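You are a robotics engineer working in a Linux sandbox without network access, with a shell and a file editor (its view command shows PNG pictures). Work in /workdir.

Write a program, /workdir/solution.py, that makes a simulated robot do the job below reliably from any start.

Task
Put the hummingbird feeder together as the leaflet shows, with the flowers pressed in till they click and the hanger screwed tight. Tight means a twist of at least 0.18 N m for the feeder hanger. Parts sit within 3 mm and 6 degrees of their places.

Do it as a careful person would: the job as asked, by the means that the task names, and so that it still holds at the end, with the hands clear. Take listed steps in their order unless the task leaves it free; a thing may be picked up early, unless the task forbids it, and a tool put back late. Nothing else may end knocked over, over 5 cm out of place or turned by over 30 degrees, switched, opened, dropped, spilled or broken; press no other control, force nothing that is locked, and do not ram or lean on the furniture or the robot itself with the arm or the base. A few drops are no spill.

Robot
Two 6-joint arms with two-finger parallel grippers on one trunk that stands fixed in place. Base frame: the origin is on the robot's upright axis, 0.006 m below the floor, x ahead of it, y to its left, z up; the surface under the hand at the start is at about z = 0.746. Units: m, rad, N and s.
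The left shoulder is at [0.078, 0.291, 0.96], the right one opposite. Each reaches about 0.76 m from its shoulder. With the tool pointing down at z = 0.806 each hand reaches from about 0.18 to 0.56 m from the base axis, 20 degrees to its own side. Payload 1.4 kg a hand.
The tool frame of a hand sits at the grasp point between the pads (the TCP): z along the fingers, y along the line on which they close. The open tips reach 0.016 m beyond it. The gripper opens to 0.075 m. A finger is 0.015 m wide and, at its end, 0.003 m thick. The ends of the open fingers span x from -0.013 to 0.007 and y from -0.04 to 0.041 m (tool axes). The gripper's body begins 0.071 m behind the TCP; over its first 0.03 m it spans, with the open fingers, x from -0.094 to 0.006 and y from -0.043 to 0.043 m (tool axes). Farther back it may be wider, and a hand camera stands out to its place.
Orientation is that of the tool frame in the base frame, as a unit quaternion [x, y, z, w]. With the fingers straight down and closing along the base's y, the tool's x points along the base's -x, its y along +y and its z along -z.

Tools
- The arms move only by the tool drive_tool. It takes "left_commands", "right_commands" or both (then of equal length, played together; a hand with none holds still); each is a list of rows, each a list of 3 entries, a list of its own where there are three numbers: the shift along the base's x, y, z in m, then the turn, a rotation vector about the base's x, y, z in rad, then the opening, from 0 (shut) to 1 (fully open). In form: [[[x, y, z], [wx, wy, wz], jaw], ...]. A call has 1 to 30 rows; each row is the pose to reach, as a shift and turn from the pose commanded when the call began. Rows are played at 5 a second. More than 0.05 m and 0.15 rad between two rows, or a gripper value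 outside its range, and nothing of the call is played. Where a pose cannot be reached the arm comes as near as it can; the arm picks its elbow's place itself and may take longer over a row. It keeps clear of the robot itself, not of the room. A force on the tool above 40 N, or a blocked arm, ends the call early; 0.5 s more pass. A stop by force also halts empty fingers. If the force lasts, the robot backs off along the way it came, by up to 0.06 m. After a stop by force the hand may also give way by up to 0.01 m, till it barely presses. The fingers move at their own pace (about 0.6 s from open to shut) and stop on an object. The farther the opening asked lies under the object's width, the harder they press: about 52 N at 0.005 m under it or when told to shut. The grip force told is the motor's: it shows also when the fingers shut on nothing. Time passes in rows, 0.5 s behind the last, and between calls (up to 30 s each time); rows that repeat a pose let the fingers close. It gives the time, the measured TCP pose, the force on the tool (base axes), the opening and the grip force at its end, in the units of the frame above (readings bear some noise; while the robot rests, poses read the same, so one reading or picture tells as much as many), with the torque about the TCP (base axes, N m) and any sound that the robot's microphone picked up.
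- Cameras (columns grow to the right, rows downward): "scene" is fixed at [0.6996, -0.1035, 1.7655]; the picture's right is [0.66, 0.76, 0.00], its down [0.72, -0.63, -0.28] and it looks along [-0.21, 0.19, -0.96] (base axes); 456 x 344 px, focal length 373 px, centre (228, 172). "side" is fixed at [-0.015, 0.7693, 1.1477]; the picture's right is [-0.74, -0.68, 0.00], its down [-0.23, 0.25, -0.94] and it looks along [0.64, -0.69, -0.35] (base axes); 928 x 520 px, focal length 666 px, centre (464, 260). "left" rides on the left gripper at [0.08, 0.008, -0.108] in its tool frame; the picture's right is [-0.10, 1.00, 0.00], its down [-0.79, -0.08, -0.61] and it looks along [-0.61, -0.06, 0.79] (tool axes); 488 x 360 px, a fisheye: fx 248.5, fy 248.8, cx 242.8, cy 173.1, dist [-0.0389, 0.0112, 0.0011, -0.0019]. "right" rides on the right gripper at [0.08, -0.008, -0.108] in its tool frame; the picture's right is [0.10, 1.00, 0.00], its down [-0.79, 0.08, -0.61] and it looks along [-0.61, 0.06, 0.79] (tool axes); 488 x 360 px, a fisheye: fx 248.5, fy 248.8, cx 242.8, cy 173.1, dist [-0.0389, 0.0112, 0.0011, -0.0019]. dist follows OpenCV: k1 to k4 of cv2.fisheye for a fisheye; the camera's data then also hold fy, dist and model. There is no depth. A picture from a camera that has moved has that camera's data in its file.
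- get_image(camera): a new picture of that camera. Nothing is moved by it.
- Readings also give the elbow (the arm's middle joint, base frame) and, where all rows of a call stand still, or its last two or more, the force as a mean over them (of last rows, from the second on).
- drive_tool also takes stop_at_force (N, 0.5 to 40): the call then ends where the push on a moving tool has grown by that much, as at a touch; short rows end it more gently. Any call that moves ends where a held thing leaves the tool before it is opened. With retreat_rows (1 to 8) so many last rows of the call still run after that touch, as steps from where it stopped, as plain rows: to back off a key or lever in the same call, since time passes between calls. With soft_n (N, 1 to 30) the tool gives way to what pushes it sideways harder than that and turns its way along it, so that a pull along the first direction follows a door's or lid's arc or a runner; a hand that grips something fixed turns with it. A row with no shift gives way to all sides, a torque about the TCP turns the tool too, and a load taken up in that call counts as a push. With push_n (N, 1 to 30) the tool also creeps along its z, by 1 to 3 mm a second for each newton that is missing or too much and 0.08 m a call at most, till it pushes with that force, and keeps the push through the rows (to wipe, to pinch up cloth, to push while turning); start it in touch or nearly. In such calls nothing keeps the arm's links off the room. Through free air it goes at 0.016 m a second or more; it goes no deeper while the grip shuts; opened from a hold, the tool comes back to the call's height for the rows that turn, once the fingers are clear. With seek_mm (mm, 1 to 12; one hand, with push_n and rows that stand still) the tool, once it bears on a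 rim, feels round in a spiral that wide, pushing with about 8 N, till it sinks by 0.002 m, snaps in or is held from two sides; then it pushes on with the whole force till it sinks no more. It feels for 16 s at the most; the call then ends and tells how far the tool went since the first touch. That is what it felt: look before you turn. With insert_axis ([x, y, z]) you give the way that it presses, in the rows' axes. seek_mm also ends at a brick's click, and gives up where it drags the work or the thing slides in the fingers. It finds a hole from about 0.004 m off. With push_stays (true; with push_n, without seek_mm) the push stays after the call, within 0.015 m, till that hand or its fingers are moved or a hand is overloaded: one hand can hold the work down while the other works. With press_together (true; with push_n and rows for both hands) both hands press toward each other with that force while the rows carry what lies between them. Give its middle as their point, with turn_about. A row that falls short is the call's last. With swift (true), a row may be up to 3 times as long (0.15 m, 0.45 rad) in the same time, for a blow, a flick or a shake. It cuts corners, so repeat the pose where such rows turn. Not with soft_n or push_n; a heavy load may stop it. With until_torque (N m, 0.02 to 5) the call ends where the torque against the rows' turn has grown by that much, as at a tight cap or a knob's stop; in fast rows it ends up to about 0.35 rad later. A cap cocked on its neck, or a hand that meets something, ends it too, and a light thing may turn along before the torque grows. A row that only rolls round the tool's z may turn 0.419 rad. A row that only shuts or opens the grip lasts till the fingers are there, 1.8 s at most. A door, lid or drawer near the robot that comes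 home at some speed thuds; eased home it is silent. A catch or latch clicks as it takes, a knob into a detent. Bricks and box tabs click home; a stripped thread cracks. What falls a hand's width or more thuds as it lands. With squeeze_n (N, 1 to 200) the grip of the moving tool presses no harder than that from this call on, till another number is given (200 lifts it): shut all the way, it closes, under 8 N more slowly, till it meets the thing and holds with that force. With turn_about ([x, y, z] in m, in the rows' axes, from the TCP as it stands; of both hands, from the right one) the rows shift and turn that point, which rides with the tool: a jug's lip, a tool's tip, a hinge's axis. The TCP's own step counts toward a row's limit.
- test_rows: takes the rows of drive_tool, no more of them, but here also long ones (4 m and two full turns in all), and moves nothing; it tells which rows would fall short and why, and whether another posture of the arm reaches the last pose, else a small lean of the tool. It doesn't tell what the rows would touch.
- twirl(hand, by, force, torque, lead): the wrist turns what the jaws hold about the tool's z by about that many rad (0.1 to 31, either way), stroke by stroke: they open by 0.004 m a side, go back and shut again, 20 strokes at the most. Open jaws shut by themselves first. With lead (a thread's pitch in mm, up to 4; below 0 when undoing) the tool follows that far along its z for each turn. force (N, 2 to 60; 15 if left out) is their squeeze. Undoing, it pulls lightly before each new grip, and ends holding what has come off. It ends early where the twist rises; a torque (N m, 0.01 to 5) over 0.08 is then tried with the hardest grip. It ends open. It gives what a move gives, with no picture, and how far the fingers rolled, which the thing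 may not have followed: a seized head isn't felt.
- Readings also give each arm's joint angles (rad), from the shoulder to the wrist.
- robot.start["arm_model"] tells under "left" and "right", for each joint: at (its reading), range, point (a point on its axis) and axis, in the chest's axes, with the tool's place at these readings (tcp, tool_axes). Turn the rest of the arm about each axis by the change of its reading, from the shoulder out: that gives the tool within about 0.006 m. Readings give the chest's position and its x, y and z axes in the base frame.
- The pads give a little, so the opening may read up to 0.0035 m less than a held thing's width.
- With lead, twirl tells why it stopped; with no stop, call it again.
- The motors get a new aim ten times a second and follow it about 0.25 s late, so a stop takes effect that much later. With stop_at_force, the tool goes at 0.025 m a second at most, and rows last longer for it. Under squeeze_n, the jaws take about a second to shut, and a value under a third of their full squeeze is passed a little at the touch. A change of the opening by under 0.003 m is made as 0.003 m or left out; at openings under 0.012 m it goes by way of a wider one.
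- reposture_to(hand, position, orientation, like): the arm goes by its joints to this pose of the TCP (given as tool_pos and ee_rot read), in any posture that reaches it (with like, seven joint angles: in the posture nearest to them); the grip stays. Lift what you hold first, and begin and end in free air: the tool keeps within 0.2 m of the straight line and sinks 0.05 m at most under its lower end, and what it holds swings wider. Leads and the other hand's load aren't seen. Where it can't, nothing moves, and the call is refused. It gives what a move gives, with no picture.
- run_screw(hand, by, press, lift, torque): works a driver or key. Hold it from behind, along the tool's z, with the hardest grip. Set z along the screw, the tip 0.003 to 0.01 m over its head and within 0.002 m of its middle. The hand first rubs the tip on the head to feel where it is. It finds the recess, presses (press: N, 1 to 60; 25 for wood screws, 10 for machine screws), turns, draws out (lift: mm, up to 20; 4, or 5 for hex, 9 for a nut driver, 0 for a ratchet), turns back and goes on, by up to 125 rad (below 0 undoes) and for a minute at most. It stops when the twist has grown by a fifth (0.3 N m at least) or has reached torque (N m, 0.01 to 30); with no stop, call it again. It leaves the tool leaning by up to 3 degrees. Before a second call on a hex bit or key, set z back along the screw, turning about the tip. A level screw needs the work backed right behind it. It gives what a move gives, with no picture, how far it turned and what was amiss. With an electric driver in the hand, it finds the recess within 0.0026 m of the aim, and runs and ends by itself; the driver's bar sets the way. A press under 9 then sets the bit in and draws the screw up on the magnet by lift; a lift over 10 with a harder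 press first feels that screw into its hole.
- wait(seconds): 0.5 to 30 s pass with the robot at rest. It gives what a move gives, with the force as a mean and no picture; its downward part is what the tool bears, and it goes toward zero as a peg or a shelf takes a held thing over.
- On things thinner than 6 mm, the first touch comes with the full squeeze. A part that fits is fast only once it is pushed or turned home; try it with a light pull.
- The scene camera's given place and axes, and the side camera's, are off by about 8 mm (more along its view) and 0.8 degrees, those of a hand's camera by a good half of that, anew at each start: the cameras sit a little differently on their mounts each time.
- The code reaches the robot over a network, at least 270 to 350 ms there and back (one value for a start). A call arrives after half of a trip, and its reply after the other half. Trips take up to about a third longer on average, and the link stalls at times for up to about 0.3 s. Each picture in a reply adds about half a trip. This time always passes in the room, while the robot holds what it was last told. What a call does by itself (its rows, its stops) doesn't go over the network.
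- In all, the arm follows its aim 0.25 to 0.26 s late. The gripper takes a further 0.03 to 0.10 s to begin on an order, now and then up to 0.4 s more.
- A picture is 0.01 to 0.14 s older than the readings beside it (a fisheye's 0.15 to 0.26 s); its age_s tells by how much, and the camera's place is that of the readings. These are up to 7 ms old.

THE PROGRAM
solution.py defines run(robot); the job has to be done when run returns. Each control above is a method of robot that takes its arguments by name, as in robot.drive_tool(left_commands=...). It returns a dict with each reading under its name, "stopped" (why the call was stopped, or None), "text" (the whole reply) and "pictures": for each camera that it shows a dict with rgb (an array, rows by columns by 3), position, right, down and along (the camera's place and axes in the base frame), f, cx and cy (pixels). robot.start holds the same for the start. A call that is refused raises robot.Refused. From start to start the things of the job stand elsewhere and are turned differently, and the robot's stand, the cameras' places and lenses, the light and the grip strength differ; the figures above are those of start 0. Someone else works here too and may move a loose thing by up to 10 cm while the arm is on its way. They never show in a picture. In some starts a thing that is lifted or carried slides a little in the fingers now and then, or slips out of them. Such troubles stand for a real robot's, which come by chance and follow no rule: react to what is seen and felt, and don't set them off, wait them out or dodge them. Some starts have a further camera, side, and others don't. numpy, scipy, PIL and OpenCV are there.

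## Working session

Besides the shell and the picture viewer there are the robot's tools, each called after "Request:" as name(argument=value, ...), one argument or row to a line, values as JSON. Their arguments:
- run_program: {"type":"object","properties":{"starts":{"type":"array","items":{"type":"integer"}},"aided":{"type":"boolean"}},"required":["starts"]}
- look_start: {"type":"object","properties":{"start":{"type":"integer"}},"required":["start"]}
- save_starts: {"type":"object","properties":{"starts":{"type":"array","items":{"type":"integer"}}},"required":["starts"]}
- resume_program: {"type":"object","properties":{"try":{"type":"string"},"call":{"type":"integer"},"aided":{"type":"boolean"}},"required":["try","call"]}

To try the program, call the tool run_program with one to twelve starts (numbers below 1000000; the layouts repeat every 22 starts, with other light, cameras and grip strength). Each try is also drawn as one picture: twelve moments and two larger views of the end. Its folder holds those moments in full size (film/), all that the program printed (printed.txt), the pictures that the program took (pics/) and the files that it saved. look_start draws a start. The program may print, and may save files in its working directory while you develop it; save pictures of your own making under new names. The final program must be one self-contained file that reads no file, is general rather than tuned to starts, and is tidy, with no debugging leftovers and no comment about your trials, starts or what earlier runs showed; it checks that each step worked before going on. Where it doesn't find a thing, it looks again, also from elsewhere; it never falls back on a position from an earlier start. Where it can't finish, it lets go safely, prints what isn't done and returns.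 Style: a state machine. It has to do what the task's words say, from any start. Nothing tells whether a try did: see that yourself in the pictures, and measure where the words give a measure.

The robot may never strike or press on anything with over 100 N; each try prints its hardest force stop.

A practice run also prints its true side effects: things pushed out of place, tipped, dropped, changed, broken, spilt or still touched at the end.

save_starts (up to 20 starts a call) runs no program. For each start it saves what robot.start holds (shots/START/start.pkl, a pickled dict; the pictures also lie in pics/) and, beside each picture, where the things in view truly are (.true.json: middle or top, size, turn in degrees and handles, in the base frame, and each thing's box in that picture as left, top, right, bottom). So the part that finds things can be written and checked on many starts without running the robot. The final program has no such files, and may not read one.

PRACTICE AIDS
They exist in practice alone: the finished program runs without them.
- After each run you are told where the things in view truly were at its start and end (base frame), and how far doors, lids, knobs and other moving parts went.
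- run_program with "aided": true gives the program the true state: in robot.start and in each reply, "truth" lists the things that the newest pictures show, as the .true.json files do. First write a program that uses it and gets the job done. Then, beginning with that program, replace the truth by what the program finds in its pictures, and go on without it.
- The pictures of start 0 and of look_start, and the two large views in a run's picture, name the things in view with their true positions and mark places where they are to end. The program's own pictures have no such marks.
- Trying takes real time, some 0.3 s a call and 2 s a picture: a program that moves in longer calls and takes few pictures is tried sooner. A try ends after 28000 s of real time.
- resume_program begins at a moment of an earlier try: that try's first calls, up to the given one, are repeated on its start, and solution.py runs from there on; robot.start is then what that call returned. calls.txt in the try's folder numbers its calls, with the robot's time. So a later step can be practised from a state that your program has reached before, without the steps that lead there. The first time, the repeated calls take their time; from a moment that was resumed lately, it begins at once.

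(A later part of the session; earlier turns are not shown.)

```bash
cd /workdir && ls -la . src dev runs && wc -l src/*.py dev/*.py
```

```text
.:
total 48
drwxr-xr-x  8 agent agent 4096 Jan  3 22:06 .
drwxr-xr-x 22 root  root  4096 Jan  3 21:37 ..
drwxr-xr-x  2 agent agent 4096 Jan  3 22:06 dev
drwxr-xr-x  2 agent agent 4096 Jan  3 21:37 pics
drwxr-xr-x  8 agent agent 4096 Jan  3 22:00 runs
drwxr-xr-x 42 agent agent 4096 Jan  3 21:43 shots
-rw-r--r--  1 agent agent 9880 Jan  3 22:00 solution.py
drwxr-xr-x  2 agent agent 4096 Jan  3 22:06 src
drwxr-xr-x  3 agent agent 4096 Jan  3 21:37 start0

dev:
total 20084
drwxr-xr-x 2 agent agent    4096 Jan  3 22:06 .
drwxr-xr-x 8 agent agent    4096 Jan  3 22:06 ..
-rw-r--r-- 1 agent agent 1454421 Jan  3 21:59 a.png
-rw-r--r-- 1 agent agent 2995114 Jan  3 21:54 a1.png
-rw-r--r-- 1 agent agent 3016600 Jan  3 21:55 a11.png
-rw-r--r-- 1 agent agent 3009289 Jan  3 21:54 a16.png
-rw-r--r-- 1 agent agent 3143770 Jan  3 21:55 a21.png
-rw-r--r-- 1 agent agent     524 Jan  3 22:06 aid.py
-rw-r--r-- 1 agent agent 2523520 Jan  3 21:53 b.png
-rw-r--r-- 1 agent agent    3432 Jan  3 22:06 c_shapes_old.py
-rw-r--r-- 1 agent agent    1230 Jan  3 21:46 common.py
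-rw-r--r-- 1 agent agent    3611 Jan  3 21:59 fing.py
-rw-r--r-- 1 agent agent    2973 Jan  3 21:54 id1.py
-rw-r--r-- 1 agent agent   66505 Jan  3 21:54 id1_1.pkl
-rw-r--r-- 1 agent agent   66499 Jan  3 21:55 id1_11.pkl
-rw-r--r-- 1 agent agent   66501 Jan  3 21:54 id1_16.pkl
-rw-r--r-- 1 agent agent   66500 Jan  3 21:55 id1_21.pkl
-rw-r--r-- 1 agent agent    1307 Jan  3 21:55 id2.py
-rw-r--r-- 1 agent agent 2005190 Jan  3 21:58 id3.pkl
-rw-r--r-- 1 agent agent    4028 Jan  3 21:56 id3.py
-rw-r--r-- 1 agent agent     914 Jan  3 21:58 id4.py
-rw-r--r-- 1 agent agent    3111 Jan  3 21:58 id5.py
-rw-r--r-- 1 agent agent 2044442 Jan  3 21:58 id5_q.pkl
-rw-r--r-- 1 agent agent     233 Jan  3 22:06 lib.py
-rw-r--r-- 1 agent agent    1136 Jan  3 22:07 o1.txt
-rw-r--r-- 1 agent agent    1791 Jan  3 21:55 o2.txt
-rw-r--r-- 1 agent agent    2700 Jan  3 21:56 shapes_p.py
-rw-r--r-- 1 agent agent    1438 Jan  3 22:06 t_world.py
-rw-r--r-- 1 agent agent    1260 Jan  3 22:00 trk.py
-rw-r--r-- 1 agent agent    1862 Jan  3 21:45 x_base.py

runs:
total 32
drwxr-xr-x 8 agent agent 4096 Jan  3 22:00 .
drwxr-xr-x 8 agent agent 4096 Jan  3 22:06 ..
drwxr-xr-x 4 agent agent 4096 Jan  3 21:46 003_start0
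drwxr-xr-x 4 agent agent 4096 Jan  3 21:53 004_start1
drwxr-xr-x 4 agent agent 4096 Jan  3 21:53 004_start11
drwxr-xr-x 4 agent agent 4096 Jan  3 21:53 004_start16
drwxr-xr-x 4 agent agent 4096 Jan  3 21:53 004_start21
drwxr-xr-x 4 agent agent 4096 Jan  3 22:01 005_start1

src:
total 60
drwxr-xr-x 2 agent agent  4096 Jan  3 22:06 .
drwxr-xr-x 8 agent agent  4096 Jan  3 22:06 ..
-rw-r--r-- 1 agent agent  6260 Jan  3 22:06 a_geometry.py
-rw-r--r-- 1 agent agent  4740 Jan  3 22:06 b_picture.py
-rw-r--r-- 1 agent agent  9983 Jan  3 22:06 c_shapes.py
-rw-r--r-- 1 agent agent  4856 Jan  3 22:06 d_fit.py
-rw-r--r-- 1 agent agent 15059 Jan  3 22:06 e_world.py
  168 src/a_geometry.py
  102 src/b_picture.py
  206 src/c_shapes.py
   97 src/d_fit.py
  315 src/e_world.py
    9 dev/aid.py
   67 dev/c_shapes_old.py
   18 dev/common.py
   61 dev/fing.py
   61 dev/id1.py
   22 dev/id2.py
   64 dev/id3.py
   20 dev/id4.py
   51 dev/id5.py
    5 dev/lib.py
   38 dev/shapes_p.py
   20 dev/t_world.py
   17 dev/trk.py
   34 dev/x_base.py
 1375 total
```

```bash
cd /workdir && cat src/a_geometry.py src/b_picture.py src/c_shapes.py
```

```text
from functools import lru_cache

import cv2
import numpy as np
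from scipy.spatial import ConvexHull
from scipy.spatial.transform import Rotation

# ---------------------------------------------------------------------------
# Poses (4 x 4 matrices, base frame unless the name says otherwise)
# ---------------------------------------------------------------------------
MM = 1e-3
DEG = np.pi / 180
EX, EY, EZ = np.eye(3)
HANDS = ("left", "right")
OTHER = {"left": "right", "right": "left"}
norm = np.linalg.norm


def unit(v):
    v = np.asarray(v, float)
    return v / np.maximum(norm(v, axis=-1, keepdims=True), 1e-12)


def skew(v):
    return np.array([[0, -v[2], v[1]], [v[2], 0, -v[0]], [-v[1], v[0], 0]], float)


def rot(v):
    """Rotation matrix of a rotation vector."""
    angle = norm(v)
    if angle < 1e-12:
        return np.eye(3)
    k = skew(v) / angle
    return np.eye(3) + np.sin(angle) * k + (1 - np.cos(angle)) * k @ k


def rotvec(matrix):
    return Rotation.from_matrix(matrix[:3, :3]).as_rotvec()


def pose(position=(0, 0, 0), axes=None):
    out = np.eye(4)
    out[:3, 3] = position
    if axes is not None:
        out[:3, :3] = axes
    return out


def inv(t):
    return pose(-t[:3, :3].T @ t[:3, 3], t[:3, :3].T)


def apply(t, points):
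    return np.asarray(points, float) @ t[:3, :3].T + t[:3, 3]


def moved(t, step):
    """The pose shifted by step[:3] and, if given, turned about its origin by step[3:]."""
    step = np.asarray(step, float)
    return pose(t[:3, 3] + step[:3], rot(step[3:]) @ t[:3, :3] if len(step) > 3 else t[:3, :3])


def step_to(a, b):
    """The step for which moved(a, step) is b."""
    return np.r_[b[:3, 3] - a[:3, 3], rotvec(b[:3, :3] @ a[:3, :3].T)]


def turned(t, turn, centre):
    """The pose turned about a point."""
    r = rot(turn)
    return pose(centre - r @ centre, r) @ t


def turn_onto(a, b):
    """Shortest rotation vector that takes direction a to direction b."""
    a, b = unit(a), unit(b)
    axis = np.cross(a, b)
    if norm(axis) < 1e-9 and a @ b < 0:
        return np.pi * unit(np.cross(a, EX if abs(a[0]) < 0.9 else EY))
    return unit(axis) * np.arctan2(norm(axis), a @ b)


def angle_between(a, b):
    return norm(turn_onto(a, b))


def tilt_of(t):
    return np.arccos(np.clip(t[2, 2], -1, 1))


def wrap(angle, period=2 * np.pi):
    return (angle + period / 2) % period - period / 2


def tool_axes(yaw, pitch=0.0, roll=0.0):
    """Fingers down, tipped forward by pitch (the camera goes under), heading along yaw."""
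    return rot(EZ * yaw) @ rot(-EY * pitch) @ rot(EX * roll) @ np.diag([-1.0, 1.0, -1.0])


# ---------------------------------------------------------------------------
# Arm kinematics
# ---------------------------------------------------------------------------
class Kinematics:
    """Forward and closed-form inverse kinematics of one arm."""

    USED = [0, 1, 3, 4, 5, 6]
    ZERO = np.array([0, 0, np.pi / 2, 0, np.pi / 2, 0])    # upper arm up, the rest straight ahead

    def __init__(self, start, hand):
        model = start["arm_model"][hand]
        chest = np.array(start["chest position"], float)
        self.range = np.array(model["range"])[self.USED]
        self.zero = np.array(model["at"])[self.USED]
        self.points = np.array(model["point"])[self.USED] + chest
        self.axes = unit(np.array(model["axis"])[self.USED])
        axes = Rotation.from_matrix(np.array(model["tool_axes"]).T).as_matrix()
        self.tool = pose(np.array(model["tcp"]) + chest, axes)
        tool, points, axes = self.chain(self.ZERO)
        self.zero, self.points, self.axes = self.ZERO, points, np.round(axes)
        self.tool = pose(tool[:3, 3], np.round(tool[:3, :3]))
        self.base = points[0]
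        self.wrist = apply(inv(self.tool), [points[4, 0], points[3, 1], points[3, 2]])

    def chain(self, q):
        """The tool's pose, and a point on and the direction of each joint's axis."""
        r, t = np.eye(3), np.zeros(3)
        points, axes = np.empty((6, 3)), np.empty((6, 3))
        for i in range(6):
            points[i], axes[i] = r @ self.points[i] + t, r @ self.axes[i]
            r = r @ rot(self.axes[i] * (q[i] - self.zero[i]))
            t = points[i] - r @ self.points[i]
        return pose(t, r) @ self.tool, points, axes

    def jacobian(self, q):
        tool, points, axes = self.chain(q)
        return np.vstack([np.cross(axes, tool[:3, 3] - points).T, axes.T])

    def solve(self, tools, offsets=0.0):
        """Joint angles for (..., 4, 4) tool poses, and the least room (rad) to any limit."""
        p = self.points
        x, z = tools[..., :3, 0], tools[..., :3, 2]
        wrist = tools[..., :3, 3] + tools[..., :3, :3] @ self.wrist - [p[0, 0], p[0, 1], p[1, 2]]
        yaw = np.arctan2(wrist[..., 1], wrist[..., 0])
        ahead = np.stack([np.cos(yaw), np.sin(yaw), 0 * yaw], -1)
        aside = np.stack([-np.sin(yaw), np.cos(yaw), 0 * yaw], -1)
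        pitch = np.arctan2(-z[..., 2], (z * ahead).sum(-1))
        swing = np.arcsin(np.clip((z * aside).sum(-1), -1, 1))
        under = -ahead * np.sin(pitch)[..., None] - EZ * np.cos(pitch)[..., None]
        roll = np.arctan2((np.cross(under, x) * z).sum(-1), (under * x).sum(-1))
        link = p[4, 0] - p[3, 0]
        r = np.hypot(wrist[..., 0], wrist[..., 1]) - (p[1, 0] - p[0, 0]) - link * np.cos(pitch)
        h = wrist[..., 2] + link * np.sin(pitch)
        upper, fore, span = norm(p[2] - p[1]), norm(p[3] - p[2]), np.hypot(r, h)
        bend = np.arccos(np.clip((span**2 - upper**2 - fore**2) / (2 * upper * fore), -1, 1))
        lean = np.arctan2(r, h) - np.arctan2(fore * np.sin(bend), upper + fore * np.cos(bend))
        elbow = bend - np.arctan2(p[3, 0] - p[2, 0], p[3, 2] - p[2, 2])
        q = np.stack([yaw, lean, elbow, pitch - lean - elbow, swing, roll], -1)
        q = q * self.axes.sum(1) + self.ZERO - offsets
        room = np.minimum(q - self.range[:, 0], self.range[:, 1] - q).min(-1)
        return q, np.minimum(room, bend - 0.2 - 10 * np.maximum(span - upper - fore, 0))

    def bearing(self, point):
        return np.arctan2(point[1] - self.base[1], point[0] - self.base[0])

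    def distance(self, point):
        return norm(np.asarray(point)[..., :2] - self.base[:2], axis=-1)


# ---------------------------------------------------------------------------
# Pictures
# ---------------------------------------------------------------------------
RED, YELLOW, GREEN, DARK = range(4)


def sample(image, px):
    """Bilinear lookup of a one-channel picture at (..., 2) pixel positions."""
    h, w = image.shape
    u, v = np.clip(px[..., 0], 0, w - 1.001), np.clip(px[..., 1], 0, h - 1.001)
    i, j = v.astype(int), u.astype(int)
    a, b = v - i, u - j
    return ((1 - a) * ((1 - b) * image[i, j] + b * image[i, j + 1])
            + a * ((1 - b) * image[i + 1, j] + b * image[i + 1, j + 1]))


class Picture:
    """A white-balanced picture with its lens model, colour scores and colour masks."""

    def __init__(self, name, data):
        self.name = name
        self.focal = np.array([data["f"], data.get("fy", data["f"])])
        self.centre = np.array([data["cx"], data["cy"]])
        self.dist = np.array(data["dist"]) if data.get("model") == "fisheye" else None
        axes = np.array([data["right"], data["down"], data["along"]]).T
        self.given = pose(data["position"], Rotation.from_matrix(axes).as_matrix())
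        self.pose = self.given
        rgb = cv2.GaussianBlur(np.asarray(data["rgb"], np.float32), (0, 0), 0.6)
        self.size = np.array(rgb.shape[1::-1])
        self.rgb = rgb / self.cast(rgb)
        r, g, b = np.moveaxis(self.rgb, -1, 0)
        level = self.rgb.max(-1) + 12
        self.score = [r - g, np.minimum(r, g) - b, g - r, -60 * np.log(self.rgb.mean(-1) + 60)]
        self.mask = [(r - g > 0.36 * level) & (g - b < 0.3 * (r - b)),
                     (r - b > 0.42 * level) & (g - b > 0.42 * (r - b)) & (r > 0.95 * g),
                     (g - r > 0.16 * level) & (g - b > 0.1 * level)]

    @staticmethod
    def cast(rgb):
        """The colour of the nearly grey surfaces."""
        px = rgb[::4, ::4].reshape(-1, 3)
        px = px[(px.min(1) > 45) & (px.max(1) < 245)]
        px = px / px.mean(1, keepdims=True)
        cast = np.ones(3, np.float32)
        for spread in (0.25, 0.1, 0.05):
            near = px[np.abs(px - cast).max(1) < spread]
            if len(near) > 200:
                cast = np.median(near, 0)
        return cast

    def distort(self, angle):
        return angle * np.polyval(np.r_[self.dist[::-1], 1], angle**2)

    def project(self, points):
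        """Pixels of points given in the camera's frame."""
        xy, z = points[..., :2], points[..., 2:]
        if self.dist is None:
            return xy / np.maximum(z, 1e-3) * self.focal + self.centre
        r = np.maximum(norm(xy, axis=-1, keepdims=True), 1e-12)
        return xy / r * self.distort(np.minimum(np.arctan2(r, z), 1.5)) * self.focal + self.centre

    def rays(self, px):
        """Unit directions of pixels, in the camera's frame."""
        xy = (np.asarray(px, float) - self.centre) / self.focal
        if self.dist is None:
            return unit(np.concatenate([xy, np.ones_like(xy[..., :1])], -1))
        angle = r = norm(xy, axis=-1, keepdims=True)
        for _ in range(5):
            angle = angle + r - self.distort(angle)
        return np.concatenate([unit(xy) * np.sin(angle), np.cos(angle)], -1)

    def pixels(self, points):
        return self.project(apply(inv(self.pose), points))

    def on_level(self, px, z):
        """Where the pixels' rays meet the level plane at height z."""
        d = self.rays(px) @ self.pose[:3, :3].T
        return self.pose[:3, 3] + d * (z - self.pose[2, 3]) / np.minimum(d[..., 2:], -1e-3)

    def shows(self, px):
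        """Which pixels lie in the picture."""
        inside = ((px > 2) & (px < self.size - 3)).all(-1)
        if self.dist is not None:
            inside &= norm((px - self.centre) / self.focal, axis=-1) < 1.0
        return inside

    def edges(self, px, normals, colours, reach):
        """Offset along each outward normal to where its colour falls off, and how steeply."""
        steps = np.arange(-reach - 1, reach + 1.01, 0.5)
        lines = px[:, None] + steps[:, None] * normals[:, None]
        profile = np.zeros(lines.shape[:2])
        for colour in np.unique(colours):
            profile[colours == colour] = sample(self.score[colour], lines[colours == colour])
        fall, steps = profile[:, :-2] - profile[:, 2:], steps[1:-1]
        peaks = (fall[:, 1:-1] >= fall[:, :-2]) & (fall[:, 1:-1] >= fall[:, 2:])
        best = (fall[:, 1:-1] * peaks * (1 - 0.4 * (steps[1:-1] / reach)**2)).argmax(1)
        rows = np.arange(len(px))
        a, b, c = fall[rows, best], fall[rows, best + 1], fall[rows, best + 2]
        offset = steps[best + 1] + 0.25 * np.clip((c - a) / np.maximum(2 * b - a - c, 1e-6), -1, 1)
        return offset, b * peaks[rows, best]


# ---------------------------------------------------------------------------
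# Shapes (a part's origin is the middle of its underside, its z is its axis)
# ---------------------------------------------------------------------------
def circle(radius, z, count=24, centre=(0, 0)):
    """Points on a level circle that is given in mm."""
    a = np.arange(count) * 2 * np.pi / count
    return np.stack([centre[0] + radius * np.cos(a), centre[1] + radius * np.sin(a), z + 0 * a], 1) * MM


def lathe(profile, count=24, centre=(0, 0)):
    """Corners of a turned solid, from (radius, height) pairs in mm."""
    return np.vstack([circle(r, z, count, centre) for r, z in profile])


def box(xs, ys, zs):
    """Corners of a box whose spans are given in mm."""
    return np.array([[x, y, z] for x in xs for y in ys for z in zs]) * MM


def bar(a, b, radius):
    """Corners of a round bar between two points; the radius is in mm."""
    end = circle(radius, 0, 8) @ rot(turn_onto(EZ, b - a)).T
    return np.vstack([a + end, b + end])


def along(corners, spacing):
    """Evenly spaced points on a closed polygon, and the direction there."""
    sides = np.roll(corners, -1, 0) - corners
    ends = np.cumsum(norm(sides, axis=1))
    count = int(np.clip(ends[-1] / spacing, 8, 120))
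    at = (np.arange(count) + 0.5) * ends[-1] / count
    side = np.searchsorted(ends, at)
    direction = unit(sides[side])
    return corners[side] + sides[side] - direction * (ends[side] - at)[:, None], direction


class Hull:
    """A convex solid, for lines of sight and clearances."""

    def __init__(self, corners):
        self.corners = corners
        self.planes = np.unique(ConvexHull(corners).equations.round(6), axis=0)
        self.centre = (corners.max(0) + corners.min(0)) / 2
        self.radius = norm(corners - self.centre, axis=1).max()

    def heights(self, points):
        return points @ self.planes[:, :3].T + self.planes[:, 3]

    def distance(self, points):
        return self.heights(points).max(-1)

    def hides(self, eye, points, margin):
        """Which points lie behind the solid, grown by the margin, as seen from the eye."""
        a, b = self.heights(eye) - margin, self.heights(points) - margin
        share = a / np.where(a == b, 1e-12, a - b)
        enter = np.where(a > 0, np.where(b > 0, 2, share), 0).max(-1)
        leave = np.where((a <= 0) & (b > 0), share, 1).min(-1)
        return enter < leave


class Shape:
    """A kind of part: how it looks, what room it takes and how it can rest on the table.

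    lit and shaded: (colour, corners) of convex solids; from above, the lit ones stand out
    against the shaded ones.  wires: (colour, closed polygon, radius).  holes: (colour, rim,
    +1 in an upper face or -1 in a lower one).  bulk: corners of the solids that block the view.
    brim: points on its thin outer pieces.
    fold: how often the look repeats in a turn (0: round).  rests: tilts at which it can lie.
    """

    def __init__(self, name, colour, fold, rests, bulk, lit, shaded=(), wires=(), holes=(),
                 brim=np.zeros((0, 3))):
        self.name, self.colour, self.fold = name, colour, fold
        self.rests = [tilt * DEG for tilt in rests]
        self.lit, self.shaded, self.wires, self.holes = list(lit), list(shaded), wires, holes
        self.hulls = [Hull(corners) for corners in bulk]
        self.screens = self.hulls + ([Hull(brim)] if shaded else [])
        self.points = np.vstack(bulk + [brim])
        self.radius, self.height = norm(self.points[:, :2], axis=1).max(), self.points[:, 2].max()
        self.middle = EZ * self.height / 2

    def outline(self, eye, focal):
        """Outline points seen from the eye, their outward directions and their colours."""
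        view = rot(turn_onto(EZ, self.middle - eye))
        pixel = norm(self.middle - eye) / focal

        def flat(points):
            p = (points - eye) @ view
            return p[:, :2] / np.maximum(p[:, 2:], 1e-3)

        def rim(corners, spacing):
            points, tangent = along(corners, spacing * pixel)
            return points, unit(np.cross(tangent, points - eye))

        pieces, areas = [], []
        for i, (colour, corners) in enumerate(self.lit + self.shaded):
            layer = 1 if i < len(self.lit) or eye[2] < self.height else 0
            xy = flat(corners)
            order = cv2.convexHull(xy.astype(np.float32), returnPoints=False)[:, 0]
            areas.append((colour, layer, xy[order]))
            pieces.append(rim(corners[order], 2) + (colour, layer))
        for colour, corners, radius in self.wires:
            points, out = rim(corners, 3)
            pieces += [(points + s * radius * out, s * out, colour, 1) for s in (1, -1)]
        for colour, corners, side in self.holes:
            if side * unit(eye - corners[0])[2] > 0.2:
                pieces.append(rim(corners[::side], 1.5) + (colour, 2))
        points, out = (np.vstack([p[i] for p in pieces]) for i in (0, 1))
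        colours, layers = (np.concatenate([np.full(len(p[0]), p[i]) for p in pieces]) for i in (2, 3))
        beside = points + 1.5 * pixel * out
        probes = np.stack([flat(beside), flat(points - 2.5 * pixel * out)])
        keep = np.ones(len(points), bool)
        for colour, layer, polygon in areas:
            inward = (np.roll(polygon, -1, 0) - polygon)[:, ::-1] * [-1, 1]
            outer, inner = (probes @ inward.T >= (polygon * inward).sum(1)).all(-1)
            keep &= ~((colours == colour) & ((outer & (layers <= layer)) | (inner & (layers < layer))))
        for hull in self.hulls:
            keep &= ~hull.hides(eye, beside, -0.8 * MM)
        return points[keep], out[keep], colours[keep]

    def resting(self, xy, table, tilt, heading=0.0):
        """The pose in which it lies on the table with its middle over xy."""
        axes = rot(EZ * heading) @ rot(EX * tilt)
        origin = np.asarray(xy)[:2] - (axes @ self.middle)[:2]
        return pose(np.r_[origin, table - (self.points @ axes[2]).min()], axes)


PERCH_RADIUS, PERCH_Z = 90, 21
PORTS = circle(45, 11, 5)
EYE = circle(10.5, 0)[:, [0, 2, 1]] + EZ * 61.5 * MM
PETAL = [(5.1 * np.cos(a * DEG), 21.5 + 1.5 * np.sin(a * DEG)) for a in (-65, -30, 0, 30, 65)]

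DISH = Shape(
    "dish", RED, 4, [0],
    bulk=[lathe([(57, 0), (68, 30)], 48), lathe([(5, 30), (5, 69)], 12), lathe([(2.5, 69), (2.5, 81)], 8)],
    lit=[(YELLOW, lathe([(2.4, 69), (2.4, 80), (1.5, 81)], 12))]
    + [(RED, bar(0.74 * end, end, 2.3)) for end in circle(PERCH_RADIUS, PERCH_Z, 4)],
    wires=[(RED, circle(PERCH_RADIUS, PERCH_Z), 2.6 * MM)],
    brim=lathe([(PERCH_RADIUS + 3, PERCH_Z), (PERCH_RADIUS, PERCH_Z + 3)], 96))
COVER = Shape(
    "cover", RED, 5, [0],
    bulk=[lathe([(62, 0), (68, 8), (68, 11), (55, 11), (42, 11), (28, 11)], 48), lathe([(15, 11), (15, 31)])],
    lit=[(RED, lathe([(68, 9), (68, 11)], 72)), (RED, lathe([(15, 11), (15, 31)]))],
    holes=[(RED, port + circle(4.0, 0, 16), 1) for port in PORTS] + [(RED, circle(5.3, 31, 16), 1)])
FLOWER = Shape(
    "flower", YELLOW, 5, [0, 180, 73],
    bulk=[lathe([(3.7, 0), (3.7, 8)], 12), lathe([(8, 8), (8, 21)], 12)],
    lit=[(YELLOW, lathe(PETAL, 16, c / MM)) for c in circle(7.2, 0, 5)],
    shaded=[(YELLOW, lathe([(3, 0), (3.7, 1), (3.7, 8)], 16)), (YELLOW, lathe([(8, 8), (8, 21)]))],
    holes=[(YELLOW, circle(2.2, 22, 10), 1)], brim=lathe([(12, 21), (12, 23)]))
GUARD = Shape(
    "ant guard", GREEN, 0, [0, 180, 90],
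    bulk=[lathe([(24, 0), (24, 16), (12, 16)], 32)],
    lit=[(GREEN, lathe([(23.8, 0.5), (23.8, 16)], 40))],
    holes=[(GREEN, circle(5.3, 16, 16), 1), (GREEN, circle(5.3, 0, 16), -1)])
HANGER = Shape(
    "hanger", YELLOW, 2, [0, 102],
    bulk=[lathe([(14, 0), (14, 17)]), lathe([(2.5, 17), (2.5, 34), (2.5, 50)], 8)],
    lit=[(YELLOW, lathe([(13.2, 0), (13.8, 0.7), (13.8, 16.3), (13.2, 17)], 32)),
         (YELLOW, lathe([(2.5, 17), (2.5, 51)], 12))],
    wires=[(YELLOW, EYE, 2 * MM)], holes=[(YELLOW, circle(3, 0, 12), -1)],
    brim=np.vstack([EYE * 1.19 - EZ * 11.7 * MM + EY * y * MM for y in (-2, 2)]))


class Gripper:
    """The gripper's solids and its fingers' outline in the tool frame, at one opening."""

    name, fold, middle = "gripper", 0, np.zeros(3)
    EDGE = np.array([[-58, 0.8, -46.5], [-16.2, 0.2, 1.7], [-3.7, 0.1, 14.9], [6.2, 0.3, 15.8],
                     [6.8, 2.7, 15.5], [6.6, 7.6, -11.5], [6.3, 23.0, -47.7]]) * MM
    TIP = np.array([[7, 0, 16], [7, 2.7, 16], [-3, 0, 16], [-3, 2.7, 16],
                    [7, 0, -11.5], [7, 7.6, -11.5], [-28, 0, -11.5], [-24, 7.6, -11.5]]) * MM
    ROOT = np.vstack([TIP[4:], box((7, -60), (0, 24), (-48,)), box((7, -82), (0, 24), (-58, -72))])
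    BODY = [Hull(box((-94, 6), (-52, 52), (-71, -110))),
            Hull(lathe([(32, -110), (32, -200)], 12, (-44, 0))),
            Hull(bar(np.array([-20, 0, -118]) * MM, np.array([87, 0, -118]) * MM, 6)),
            Hull(np.vstack([box((71, 103), (-20, 20), (-118,)), box((87,), (-20, 20), (-102, -134))]))]

    def __init__(self, width):
        self.width = width
        self.fingers = [Hull((corners + EY * width / 2) * [1, side, 1])
                        for corners in (self.TIP, self.ROOT) for side in (1, -1)]
        self.hulls = self.fingers + self.BODY
        self.points = np.vstack([hull.corners for hull in self.hulls])

    def outline(self, eye, focal):
        points, out = [], []
        for side in (1, -1):
            edge = (self.EDGE + EY * self.width / 2) * [1, side, 1]
            for a, b, count in zip(edge, edge[1:], (7, 8, 4, 2, 9, 10)):
                p = np.linspace(a, b, count + 2)[1:-1]
                points.append(p)
                out.append(side * unit(np.cross(b - a, p - eye)))
        points = np.vstack(points)
        return points, np.vstack(out), np.full(len(points), DARK)


@lru_cache(maxsize=None)
def gripper_by_tenths(tenths):
    return Gripper(tenths * 0.1 * MM)


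def gripper_at(width):
    return gripper_by_tenths(round(width / (0.1 * MM)))
```

```bash
cd /workdir && cat src/d_fit.py src/e_world.py
```

```text
# ---------------------------------------------------------------------------
# Fitting a shape's outline to a picture
# ---------------------------------------------------------------------------
class Trace:
    """The visible outline of a shape at a pose, in a picture."""

    def __init__(self, picture, shape, at, hidden):
        eye = picture.pose[:3, 3]
        points, out, colours = shape.outline(apply(inv(at), eye), picture.focal[0])
        points, out = apply(at, points), out @ at[:3, :3].T
        px = picture.pixels(points)
        keep = picture.shows(px)
        keep[keep] = ~hidden(points[keep])
        self.share = keep.mean() if len(keep) else 0.0
        self.points, out, self.colours, self.px = points[keep], out[keep], colours[keep], px[keep]
        shift = np.stack([picture.pixels(self.points + 1e-5 * e) - self.px for e in np.eye(3)], -1) * 1e5
        tangent = np.einsum("nij,nj->ni", shift, np.cross(self.points - eye, out))
        self.normals = unit(tangent[:, ::-1] * [1, -1])
        lever = self.points - apply(at, shape.middle)
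        self.motion = np.concatenate([shift, np.cross(lever[:, None], shift)], -1)   # pixels per step

    def __len__(self):
        return len(self.px)


class Fit:
    """The step (shift, and turn about its middle) that lays a shape on its edges in a picture.

    spread is the step's covariance beforehand.  information and pull are what the edges
    say about the step; support is the share of the visible outline that found its edge.
    """

    def __init__(self, picture, shape, at, spread, hidden):
        self.picture, self.shape, self.start, self.spread = picture, shape, at, spread
        self.step, self.pose = np.zeros(6), at
        self.support, self.surprise = 0.0, 0.0
        self.trace = Trace(picture, shape, at, hidden)
        self.share = self.trace.share
        if len(self.trace) < 10:
            return
        self.search()
        reach = np.sqrt(np.einsum("nij,jk,nik->n", self.trace.motion, spread, self.trace.motion).max())
        for reach in (6, 4, 3, 2, 2) if reach > 5 else (3, 2, 2):
            self.trace = Trace(picture, shape, self.pose, hidden)
            if len(self.trace) < 10:
                self.support = 0.0
                return
            self.refine(reach)

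    @property
    def good(self):
        return self.support > 0.6 and self.surprise < 25 and self.share > 0.3

    def take(self, step):
        self.step = step
        self.pose = moved(turned(self.start, step[3:], apply(self.start, self.shape.middle)), step[:3])

    def search(self):
        """Try all likely shifts across the picture."""
        trace, some = self.trace, slice(None, None, 1 + len(self.trace) // 90)
        mean = trace.motion.mean(0)
        across = mean @ self.spread @ mean.T
        span = np.minimum(3.5 * np.sqrt(np.diag(across)), 60) // 1.5
        shifts = 1.5 * np.stack(np.meshgrid(*(np.arange(-s, s + 1) for s in span)), -1).reshape(-1, 2)
        scaled = shifts @ np.linalg.inv(across)
        cost = (scaled * shifts).sum(1)
        steps = scaled[cost < 13] @ mean @ self.spread
        px = trace.px[some] + np.einsum("nij,kj->kni", trace.motion[some], steps)
        total = -0.015 * px.shape[1] * cost[cost < 13]
        for colour in np.unique(trace.colours[some]):
            mine = trace.colours[some] == colour
            image, out = self.picture.score[colour], 1.5 * trace.normals[some][mine]
            total += np.tanh((sample(image, px[:, mine] - out) - sample(image, px[:, mine] + out)) / 30).sum(1)
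        self.take(steps[total.argmax()])

    def refine(self, reach):
        trace = self.trace
        offset, strength = self.picture.edges(trace.px, trace.normals, trace.colours, reach)
        found = strength > np.maximum(2.5, 0.12 * np.percentile(strength, 75))
        rows = np.einsum("ni,nij->nj", trace.normals, trace.motion)
        offset = offset + rows @ self.step
        step, swell = self.step, 0.0                 # swell: blur moves all edges in or out alike
        for _ in range(3):
            miss = offset - rows @ step - swell
            weight = found / (1 + (miss / (0.3 * reach))**2) * min(1, 60 / len(trace)) / 0.5**2
            total, mixed = weight.sum() + 1 / 0.25**2, weight @ rows
            self.information = rows.T @ (rows * weight[:, None]) - np.outer(mixed, mixed) / total
            self.pull = rows.T @ (weight * offset) - mixed * (weight @ offset) / total
            force = np.linalg.solve(np.eye(6) + self.information @ self.spread, self.pull)
            step = self.spread @ force
            swell = weight @ (offset - rows @ step) / total
        self.take(step)
        self.miss, self.swell = offset - rows @ step - swell, swell
        self.surprise = step @ force
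        self.support = (found * np.exp(-0.5 * (self.miss / 0.7)**2)).mean()


# ---------------------------------------------------------------------------
# What is known about the arms, the cameras and the parts (one Kalman filter)
# ---------------------------------------------------------------------------
def lever(offset):
    """Carries a step (shift, turn) from one point to another that lies at the offset."""
    out = np.eye(6)
    out[:3, 3:] = -skew(offset)
    return out


def spread_of(shift, turn, axes=np.eye(3)):
    """Covariance of a step from deviations in mm and degrees along the given axes."""
    both = np.kron(np.eye(2), axes) * np.r_[np.multiply(shift, MM), np.multiply(turn, DEG)]
    return both @ both.T


class Arm:
    """One arm's readings, and the model of how its true pose differs from them."""

    # Joint offsets, base shift and lean, sag, play in the joints, camera mount.
    MEAN = np.r_[0, 8, 8, 0, 0, 0,   0, 0, -2, 0, -21,   0.5, 0, 8,   [0] * 12] * 1e-3
    PLAY = np.array([0.9, 0.5, 0.6, 1.2, 1.5, 2.5]) * 1e-3
    DEVIATION = np.r_[12, 15, 15, 50, 50, 50,   10, 4, 4, 4, 12,   0.5, 1, 5,   PLAY * 1e3,
                      5, 4, 5, 6, 6, 6] * 1e-3
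    OFFSET, BASE, SAG, LOOSE, MOUNT = (slice(a, b) for a, b in ((0, 6), (6, 11), (11, 14), (14, 20), (20, 26)))

    def __init__(self, name, start, index):
        self.name, self.index = name, index
        self.kinematics = Kinematics(start, name)
        self.errors = self.MEAN.copy()
        self.joints, self.backlash = np.array(start[name + "_joint angles"])[Kinematics.USED], 0.0
        self.read(start)
        self.given_mount = inv(self.reading) @ Picture(name, start["pictures"][name]).given

    def read(self, reply):
        """Takes in new readings and returns how far each joint has turned."""
        name = self.name
        self.reading = pose(reply[name + "_tool_pos"], Rotation.from_quat(reply[name + "_ee_rot"]).as_matrix())
        self.width = reply[name + "_grip_width"]
        self.force = np.array(reply.get(name + "_mean force", reply[name + "_wrist_force"]))
        self.moment = np.array(reply[name + "_moment"])
        turn = np.array(reply[name + "_joint angles"])[Kinematics.USED] - self.joints
        self.joints = self.joints + turn
        self.backlash = np.clip(self.backlash - turn[0], -0.002, 0.002)
        return turn

    @property
    def mount(self):
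        return moved(self.given_mount, self.errors[self.MOUNT])

    @property
    def stand(self):
        """The error in the place of the arm's base."""
        base = self.errors[self.BASE]
        return moved(turned(np.eye(4), np.r_[base[3:], 0], self.kinematics.base), base[:3])

    def model(self, reading, joints):
        """The true tool pose for these readings, and its change with each error term."""
        tool, points, axes = self.kinematics.chain(joints)
        weights = [(1, 15, points[1:3].mean(0)), (2, 10, points[2:4].mean(0)), (3, 4.5, points[4]),
                   (4, 4, apply(tool, [-0.044, 0, -0.16])), (5, 7, apply(tool, [-0.04, 0, -0.09]))]
        load = sum(-w * np.cross(axes, at - points)[:, 2] * (np.arange(6) <= j) for j, w, at in weights)
        sag = load[:, None] * np.array([[0, 1, 0, 0, 0, 0], [0, 0, 1, 0, 0, 0], [0, 0, 0, 1, 1, 1]]).T
        hang = np.tanh(load / 0.05) * [0, 0, 0, 0.0022, 0.0017, 0.003] + self.backlash * np.eye(6)[0]
        e = self.errors
        true_joints = joints + e[self.OFFSET] + sag @ e[self.SAG] + e[self.LOOSE] + hang
        true = self.stand @ self.kinematics.chain(true_joints)[0] @ inv(tool) @ reading
        by_joint = self.kinematics.jacobian(true_joints)
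        by_base = lever(true[:3, 3] - self.kinematics.base)[:, :5]
        return true, np.hstack([by_joint, by_base, by_joint @ sag, by_joint, np.zeros((6, 6))])

    @property
    def tool(self):
        return self.model(self.reading, self.joints)[0]

    def reading_for(self, tool):
        """The reading at which the tool truly has this pose."""
        reading = tool @ inv(self.tool) @ self.reading
        for _ in range(3):
            reading = tool @ inv(self.model(reading, self.kinematics.solve(reading)[0])[0]) @ reading
        return reading

    def posture(self, tools):
        """Joint readings for true tool poses, and the least room to any limit."""
        return self.kinematics.solve(inv(self.stand) @ tools, self.errors[self.OFFSET])

    def links(self, joints):
        """Ends and radius (mm) of the upper arm, the forearm, the wrist link and its motor."""
        tool, p, axes = self.kinematics.chain(joints + self.errors[self.OFFSET])
        p, wrist = apply(self.stand, p), apply(self.stand @ tool, self.kinematics.wrist)
        motor = wrist + 1.9 * (p[4] - wrist)
        return [(p[1], p[2], 48), (p[2], p[3], 45), (p[3], wrist, 42), (wrist, motor, 34)]


class Part:
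    """A part; its pose is relative to its holder: the table (None), an arm or another part."""

    def __init__(self, shape, at, index):
        self.shape, self.local, self.index = shape, at, index
        self.holder = None
        self.spin_known = False
        self.sightings = 0

    def rides_on(self, holder):
        return self.holder is holder or (isinstance(self.holder, Part) and self.holder.rides_on(holder))


class World:
    """Estimates the arms' and cameras' errors, the table's height and the parts' poses."""

    def __init__(self, start):
        self.covariance = np.zeros((0, 0))
        self.arms = {hand: Arm(hand, start, self.grow(Arm.DEVIATION)) for hand in HANDS}
        self.stands = {name: (np.zeros(6), self.grow([0.012] * 3 + [0.012] * 3))
                       for name in start["pictures"] if name not in HANDS}
        self.table, self.table_index = 0.74, self.grow([0.012])
        self.parts = []

    def grow(self, deviations):
        count = len(self.covariance)
        self.covariance = np.pad(self.covariance, (0, len(deviations)))
        self.covariance[count:, count:] = np.diag(np.square(deviations))
        return np.arange(count, len(self.covariance))

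    def blank(self, rows=6):
        return np.zeros((rows, len(self.covariance)))

    def read(self, reply):
        for arm in self.arms.values():
            keep, index = np.exp(-np.abs(arm.read(reply)) / 0.05 - 0.1), arm.index[Arm.LOOSE]
            arm.errors[Arm.LOOSE] *= keep
            self.covariance[index] *= keep[:, None]
            self.covariance[:, index] *= keep
            self.covariance[index, index] += (1 - keep**2) * Arm.PLAY**2

    def frame(self, thing):
        """The pose of an arm's tool or of a part, and its change with the filter's state."""
        change = self.blank()
        if thing is None:
            return np.eye(4), change
        if isinstance(thing, Arm):
            at, change[:, thing.index] = thing.model(thing.reading, thing.joints)
            return at, change
        return self.carried(thing.holder, thing.local, thing.index)

    def carried(self, holder, local, index):
        base, change = self.frame(holder)
        change = lever(base[:3, :3] @ local[:3, 3]) @ change
        change[:, index] += np.kron(np.eye(2), base[:3, :3])
        return base @ local, change

    def pose(self, thing):
        return self.frame(thing)[0]

    def middle(self, part):
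        return apply(self.pose(part), part.shape.middle)

    def aim(self, picture):
        """Gives the picture its camera's true pose; returns that pose's change with the state."""
        if picture.name in self.arms:
            arm = self.arms[picture.name]
            picture.pose, change = self.carried(arm, arm.mount, arm.index[Arm.MOUNT])
        else:
            error, index = self.stands[picture.name]
            picture.pose, change = moved(picture.given, error), self.blank()
            change[:, index] = np.eye(6)
        return change

    def learn(self, rows, information, pull):
        """Kalman update from evidence, in information form, about rows @ state."""
        cross = self.covariance @ rows.T
        gain = cross @ np.linalg.inv(np.eye(len(rows)) + information @ rows @ cross)
        step = gain @ pull
        self.covariance -= gain @ information @ cross.T
        self.covariance = (self.covariance + self.covariance.T) / 2
        self.table += step[self.table_index[0]]
        for arm in self.arms.values():
            arm.errors += step[arm.index]
        for error, index in self.stands.values():
            error += step[index]
        for part in self.parts:
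            part.local = moved(part.local, step[part.index])

    def assume(self, rows, misses, deviations):
        weights = 1 / np.square(deviations)
        self.learn(np.atleast_2d(rows), np.diag(weights), weights * misses)

    def reset(self, part, holder, local, spread):
        """Forgets all about a part's pose and starts again from this one."""
        part.holder, part.local = holder, local
        self.covariance[part.index] = 0
        self.covariance[:, part.index] = 0
        self.covariance[np.ix_(part.index, part.index)] = spread

    def loosen(self, part, spread):
        """Allows for an unknown step (base axes, about its middle) of the part on its holder."""
        into = (np.kron(np.eye(2), self.pose(part.holder)[:3, :3].T)
                @ lever(self.pose(part)[:3, 3] - self.middle(part)))
        self.covariance[np.ix_(part.index, part.index)] += into @ spread @ into.T

    def add(self, shape, at, doubt=15):
        part = Part(shape, at, self.grow([0] * 6))
        self.parts.append(part)
        self.put_on_table(part, at, doubt)
        return part

    def put_on_table(self, part, at, doubt):
        self.reset(part, None, at, spread_of([doubt] * 3, [10] * 3))
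        part.spin_known = part.shape is HANGER and tilt_of(at) > 1
        self.settle(part)

    def settle(self, part):
        """Uses that the part lies on the table, in the nearest of its resting tilts."""
        for _ in range(2):
            at, change = self.frame(part)
            tilt = min(part.shape.rests, key=lambda rest: abs(rest - tilt_of(at)))
            up = EZ * np.cos(tilt) + unit(at[2, :3] * [part.shape is not HANGER, 1, 0]) * np.sin(tilt)
            rows, misses = change[3:5], turn_onto(at[:3, :3] @ up, EZ)[:2]
            if np.sin(tilt) > 0.1 and part.shape is not HANGER:      # free to roll
                hinge = unit(np.cross(EZ, at[:3, 2]))[None, :2]
                rows, misses = hinge @ rows, hinge @ misses
            self.assume(rows, misses, np.full(len(rows), 0.015 if np.sin(tilt) > 0.1 else 0.001))
            at, change = self.frame(part)
            change[2, self.table_index] -= 1
            self.assume(change[2], self.table - (part.shape.points @ up).min() - at[2, 3], [0.3 * MM])

    def attach(self, part, holder):
        """From now on the part moves with this holder."""
        at, change = self.frame(part)
        base, base_change = self.frame(holder)
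        transfer = np.eye(len(self.covariance))
        transfer[part.index] = (np.kron(np.eye(2), base[:3, :3].T)
                                @ (change - lever(at[:3, 3] - base[:3, 3]) @ base_change))
        self.covariance = transfer @ self.covariance @ transfer.T
        part.holder, part.local = holder, inv(base) @ at

    def screen(self, picture, subject=None):
        """A test of which points the robot and the other parts hide from the camera."""
        eye, solids = picture.pose[:3, 3], []
        for part in self.parts:
            if part is not subject:
                solids.append((inv(self.pose(part)), part.shape.screens, 0.5 * MM))
        for arm in self.arms.values():
            own, into = arm.name == picture.name, inv(arm.tool)
            if arm is not subject:
                held = isinstance(subject, Part) and subject.holder is arm
                gripper = gripper_at(arm.width + (6 * MM if held else 0))
                solids.append((into, gripper.hulls[:-2] if own else gripper.hulls, (1 if own else 2) * MM))
            if not own:
                solids.append((np.eye(4), [Hull(bar(*link)) for link in arm.links(arm.joints)], 0))

        def hidden(points):
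            out = np.zeros(len(points), bool)
            for into, hulls, margin in solids:
                a, b = apply(into, eye), apply(into, points)
                for hull in hulls:
                    out |= hull.hides(a, b, margin)
            return out
        return hidden

    def relative(self, picture, thing, middle):
        """A thing's pose, and how its place before the camera changes with the state."""
        camera = self.aim(picture)
        at, change = self.frame(thing)
        middle = apply(at, middle)
        return at, lever(middle - at[:3, 3]) @ change - lever(middle - picture.pose[:3, 3]) @ camera

    def match(self, picture, part, extra=0.0):
        """Fits a part to the picture, without learning from it yet."""
        shape = part.shape
        at, rows = self.relative(picture, part, shape.middle)
        spread, hidden = rows @ self.covariance @ rows.T + extra, self.screen(picture, part)
        count = 1 if part.spin_known or not shape.fold else {DISH: 12, COVER: 8}.get(shape, 4)
        spins = [pose(axes=rot(EZ * 2 * np.pi * i / count / max(shape.fold, 1))) for i in range(count)]
        fits = sorted((Fit(picture, shape, at @ spin, spread, hidden) for spin in spins), key=lambda f: -f.support)
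        fits[0].lead = fits[0].support - fits[-1].support
        return fits[0]

    def accept(self, part, fit):
        part.local = inv(self.pose(part.holder)) @ fit.start
        _, rows = self.relative(fit.picture, part, part.shape.middle)
        self.learn(rows, fit.information, fit.pull)
        part.sightings += 1
        if not part.spin_known:
            part.spin_known = len(fit.trace) > 35 and fit.share > 0.5 and fit.picture.name in HANDS
            self.loosen(part, spread_of([0] * 3, [0, 0, 3 if part.spin_known else 8], self.pose(part)[:3, :3]))

    def see_fingers(self, picture):
        """Finds the camera's place on the gripper from the outline of the fingers."""
        arm = self.arms[picture.name]
        at, rows = self.relative(picture, arm, Gripper.middle)
        fit = Fit(picture, gripper_at(arm.width), at, rows @ self.covariance @ rows.T, self.screen(picture, arm))
        if fit.support > 0.6 and fit.surprise < 30:
            self.learn(rows, fit.information, fit.pull)
        return fit

    def see(self, picture):
        """Learns from every part that the picture shows where it is expected; returns the fits."""
        if picture.name in self.arms:
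            arm = self.arms[picture.name]
            arm.reading = picture.given @ inv(arm.given_mount)
        self.aim(picture)

        def size(part):
            return part.shape.radius / norm(self.middle(part) - picture.pose[:3, 3]) * picture.focal[0]

        fits = {}
        for part in sorted((p for p in self.parts if size(p) > 7), key=size, reverse=True):
            fit = fits[part] = self.match(picture, part)
            if fit.good:
                self.accept(part, fit)
        self.aim(picture)
        return fits
```

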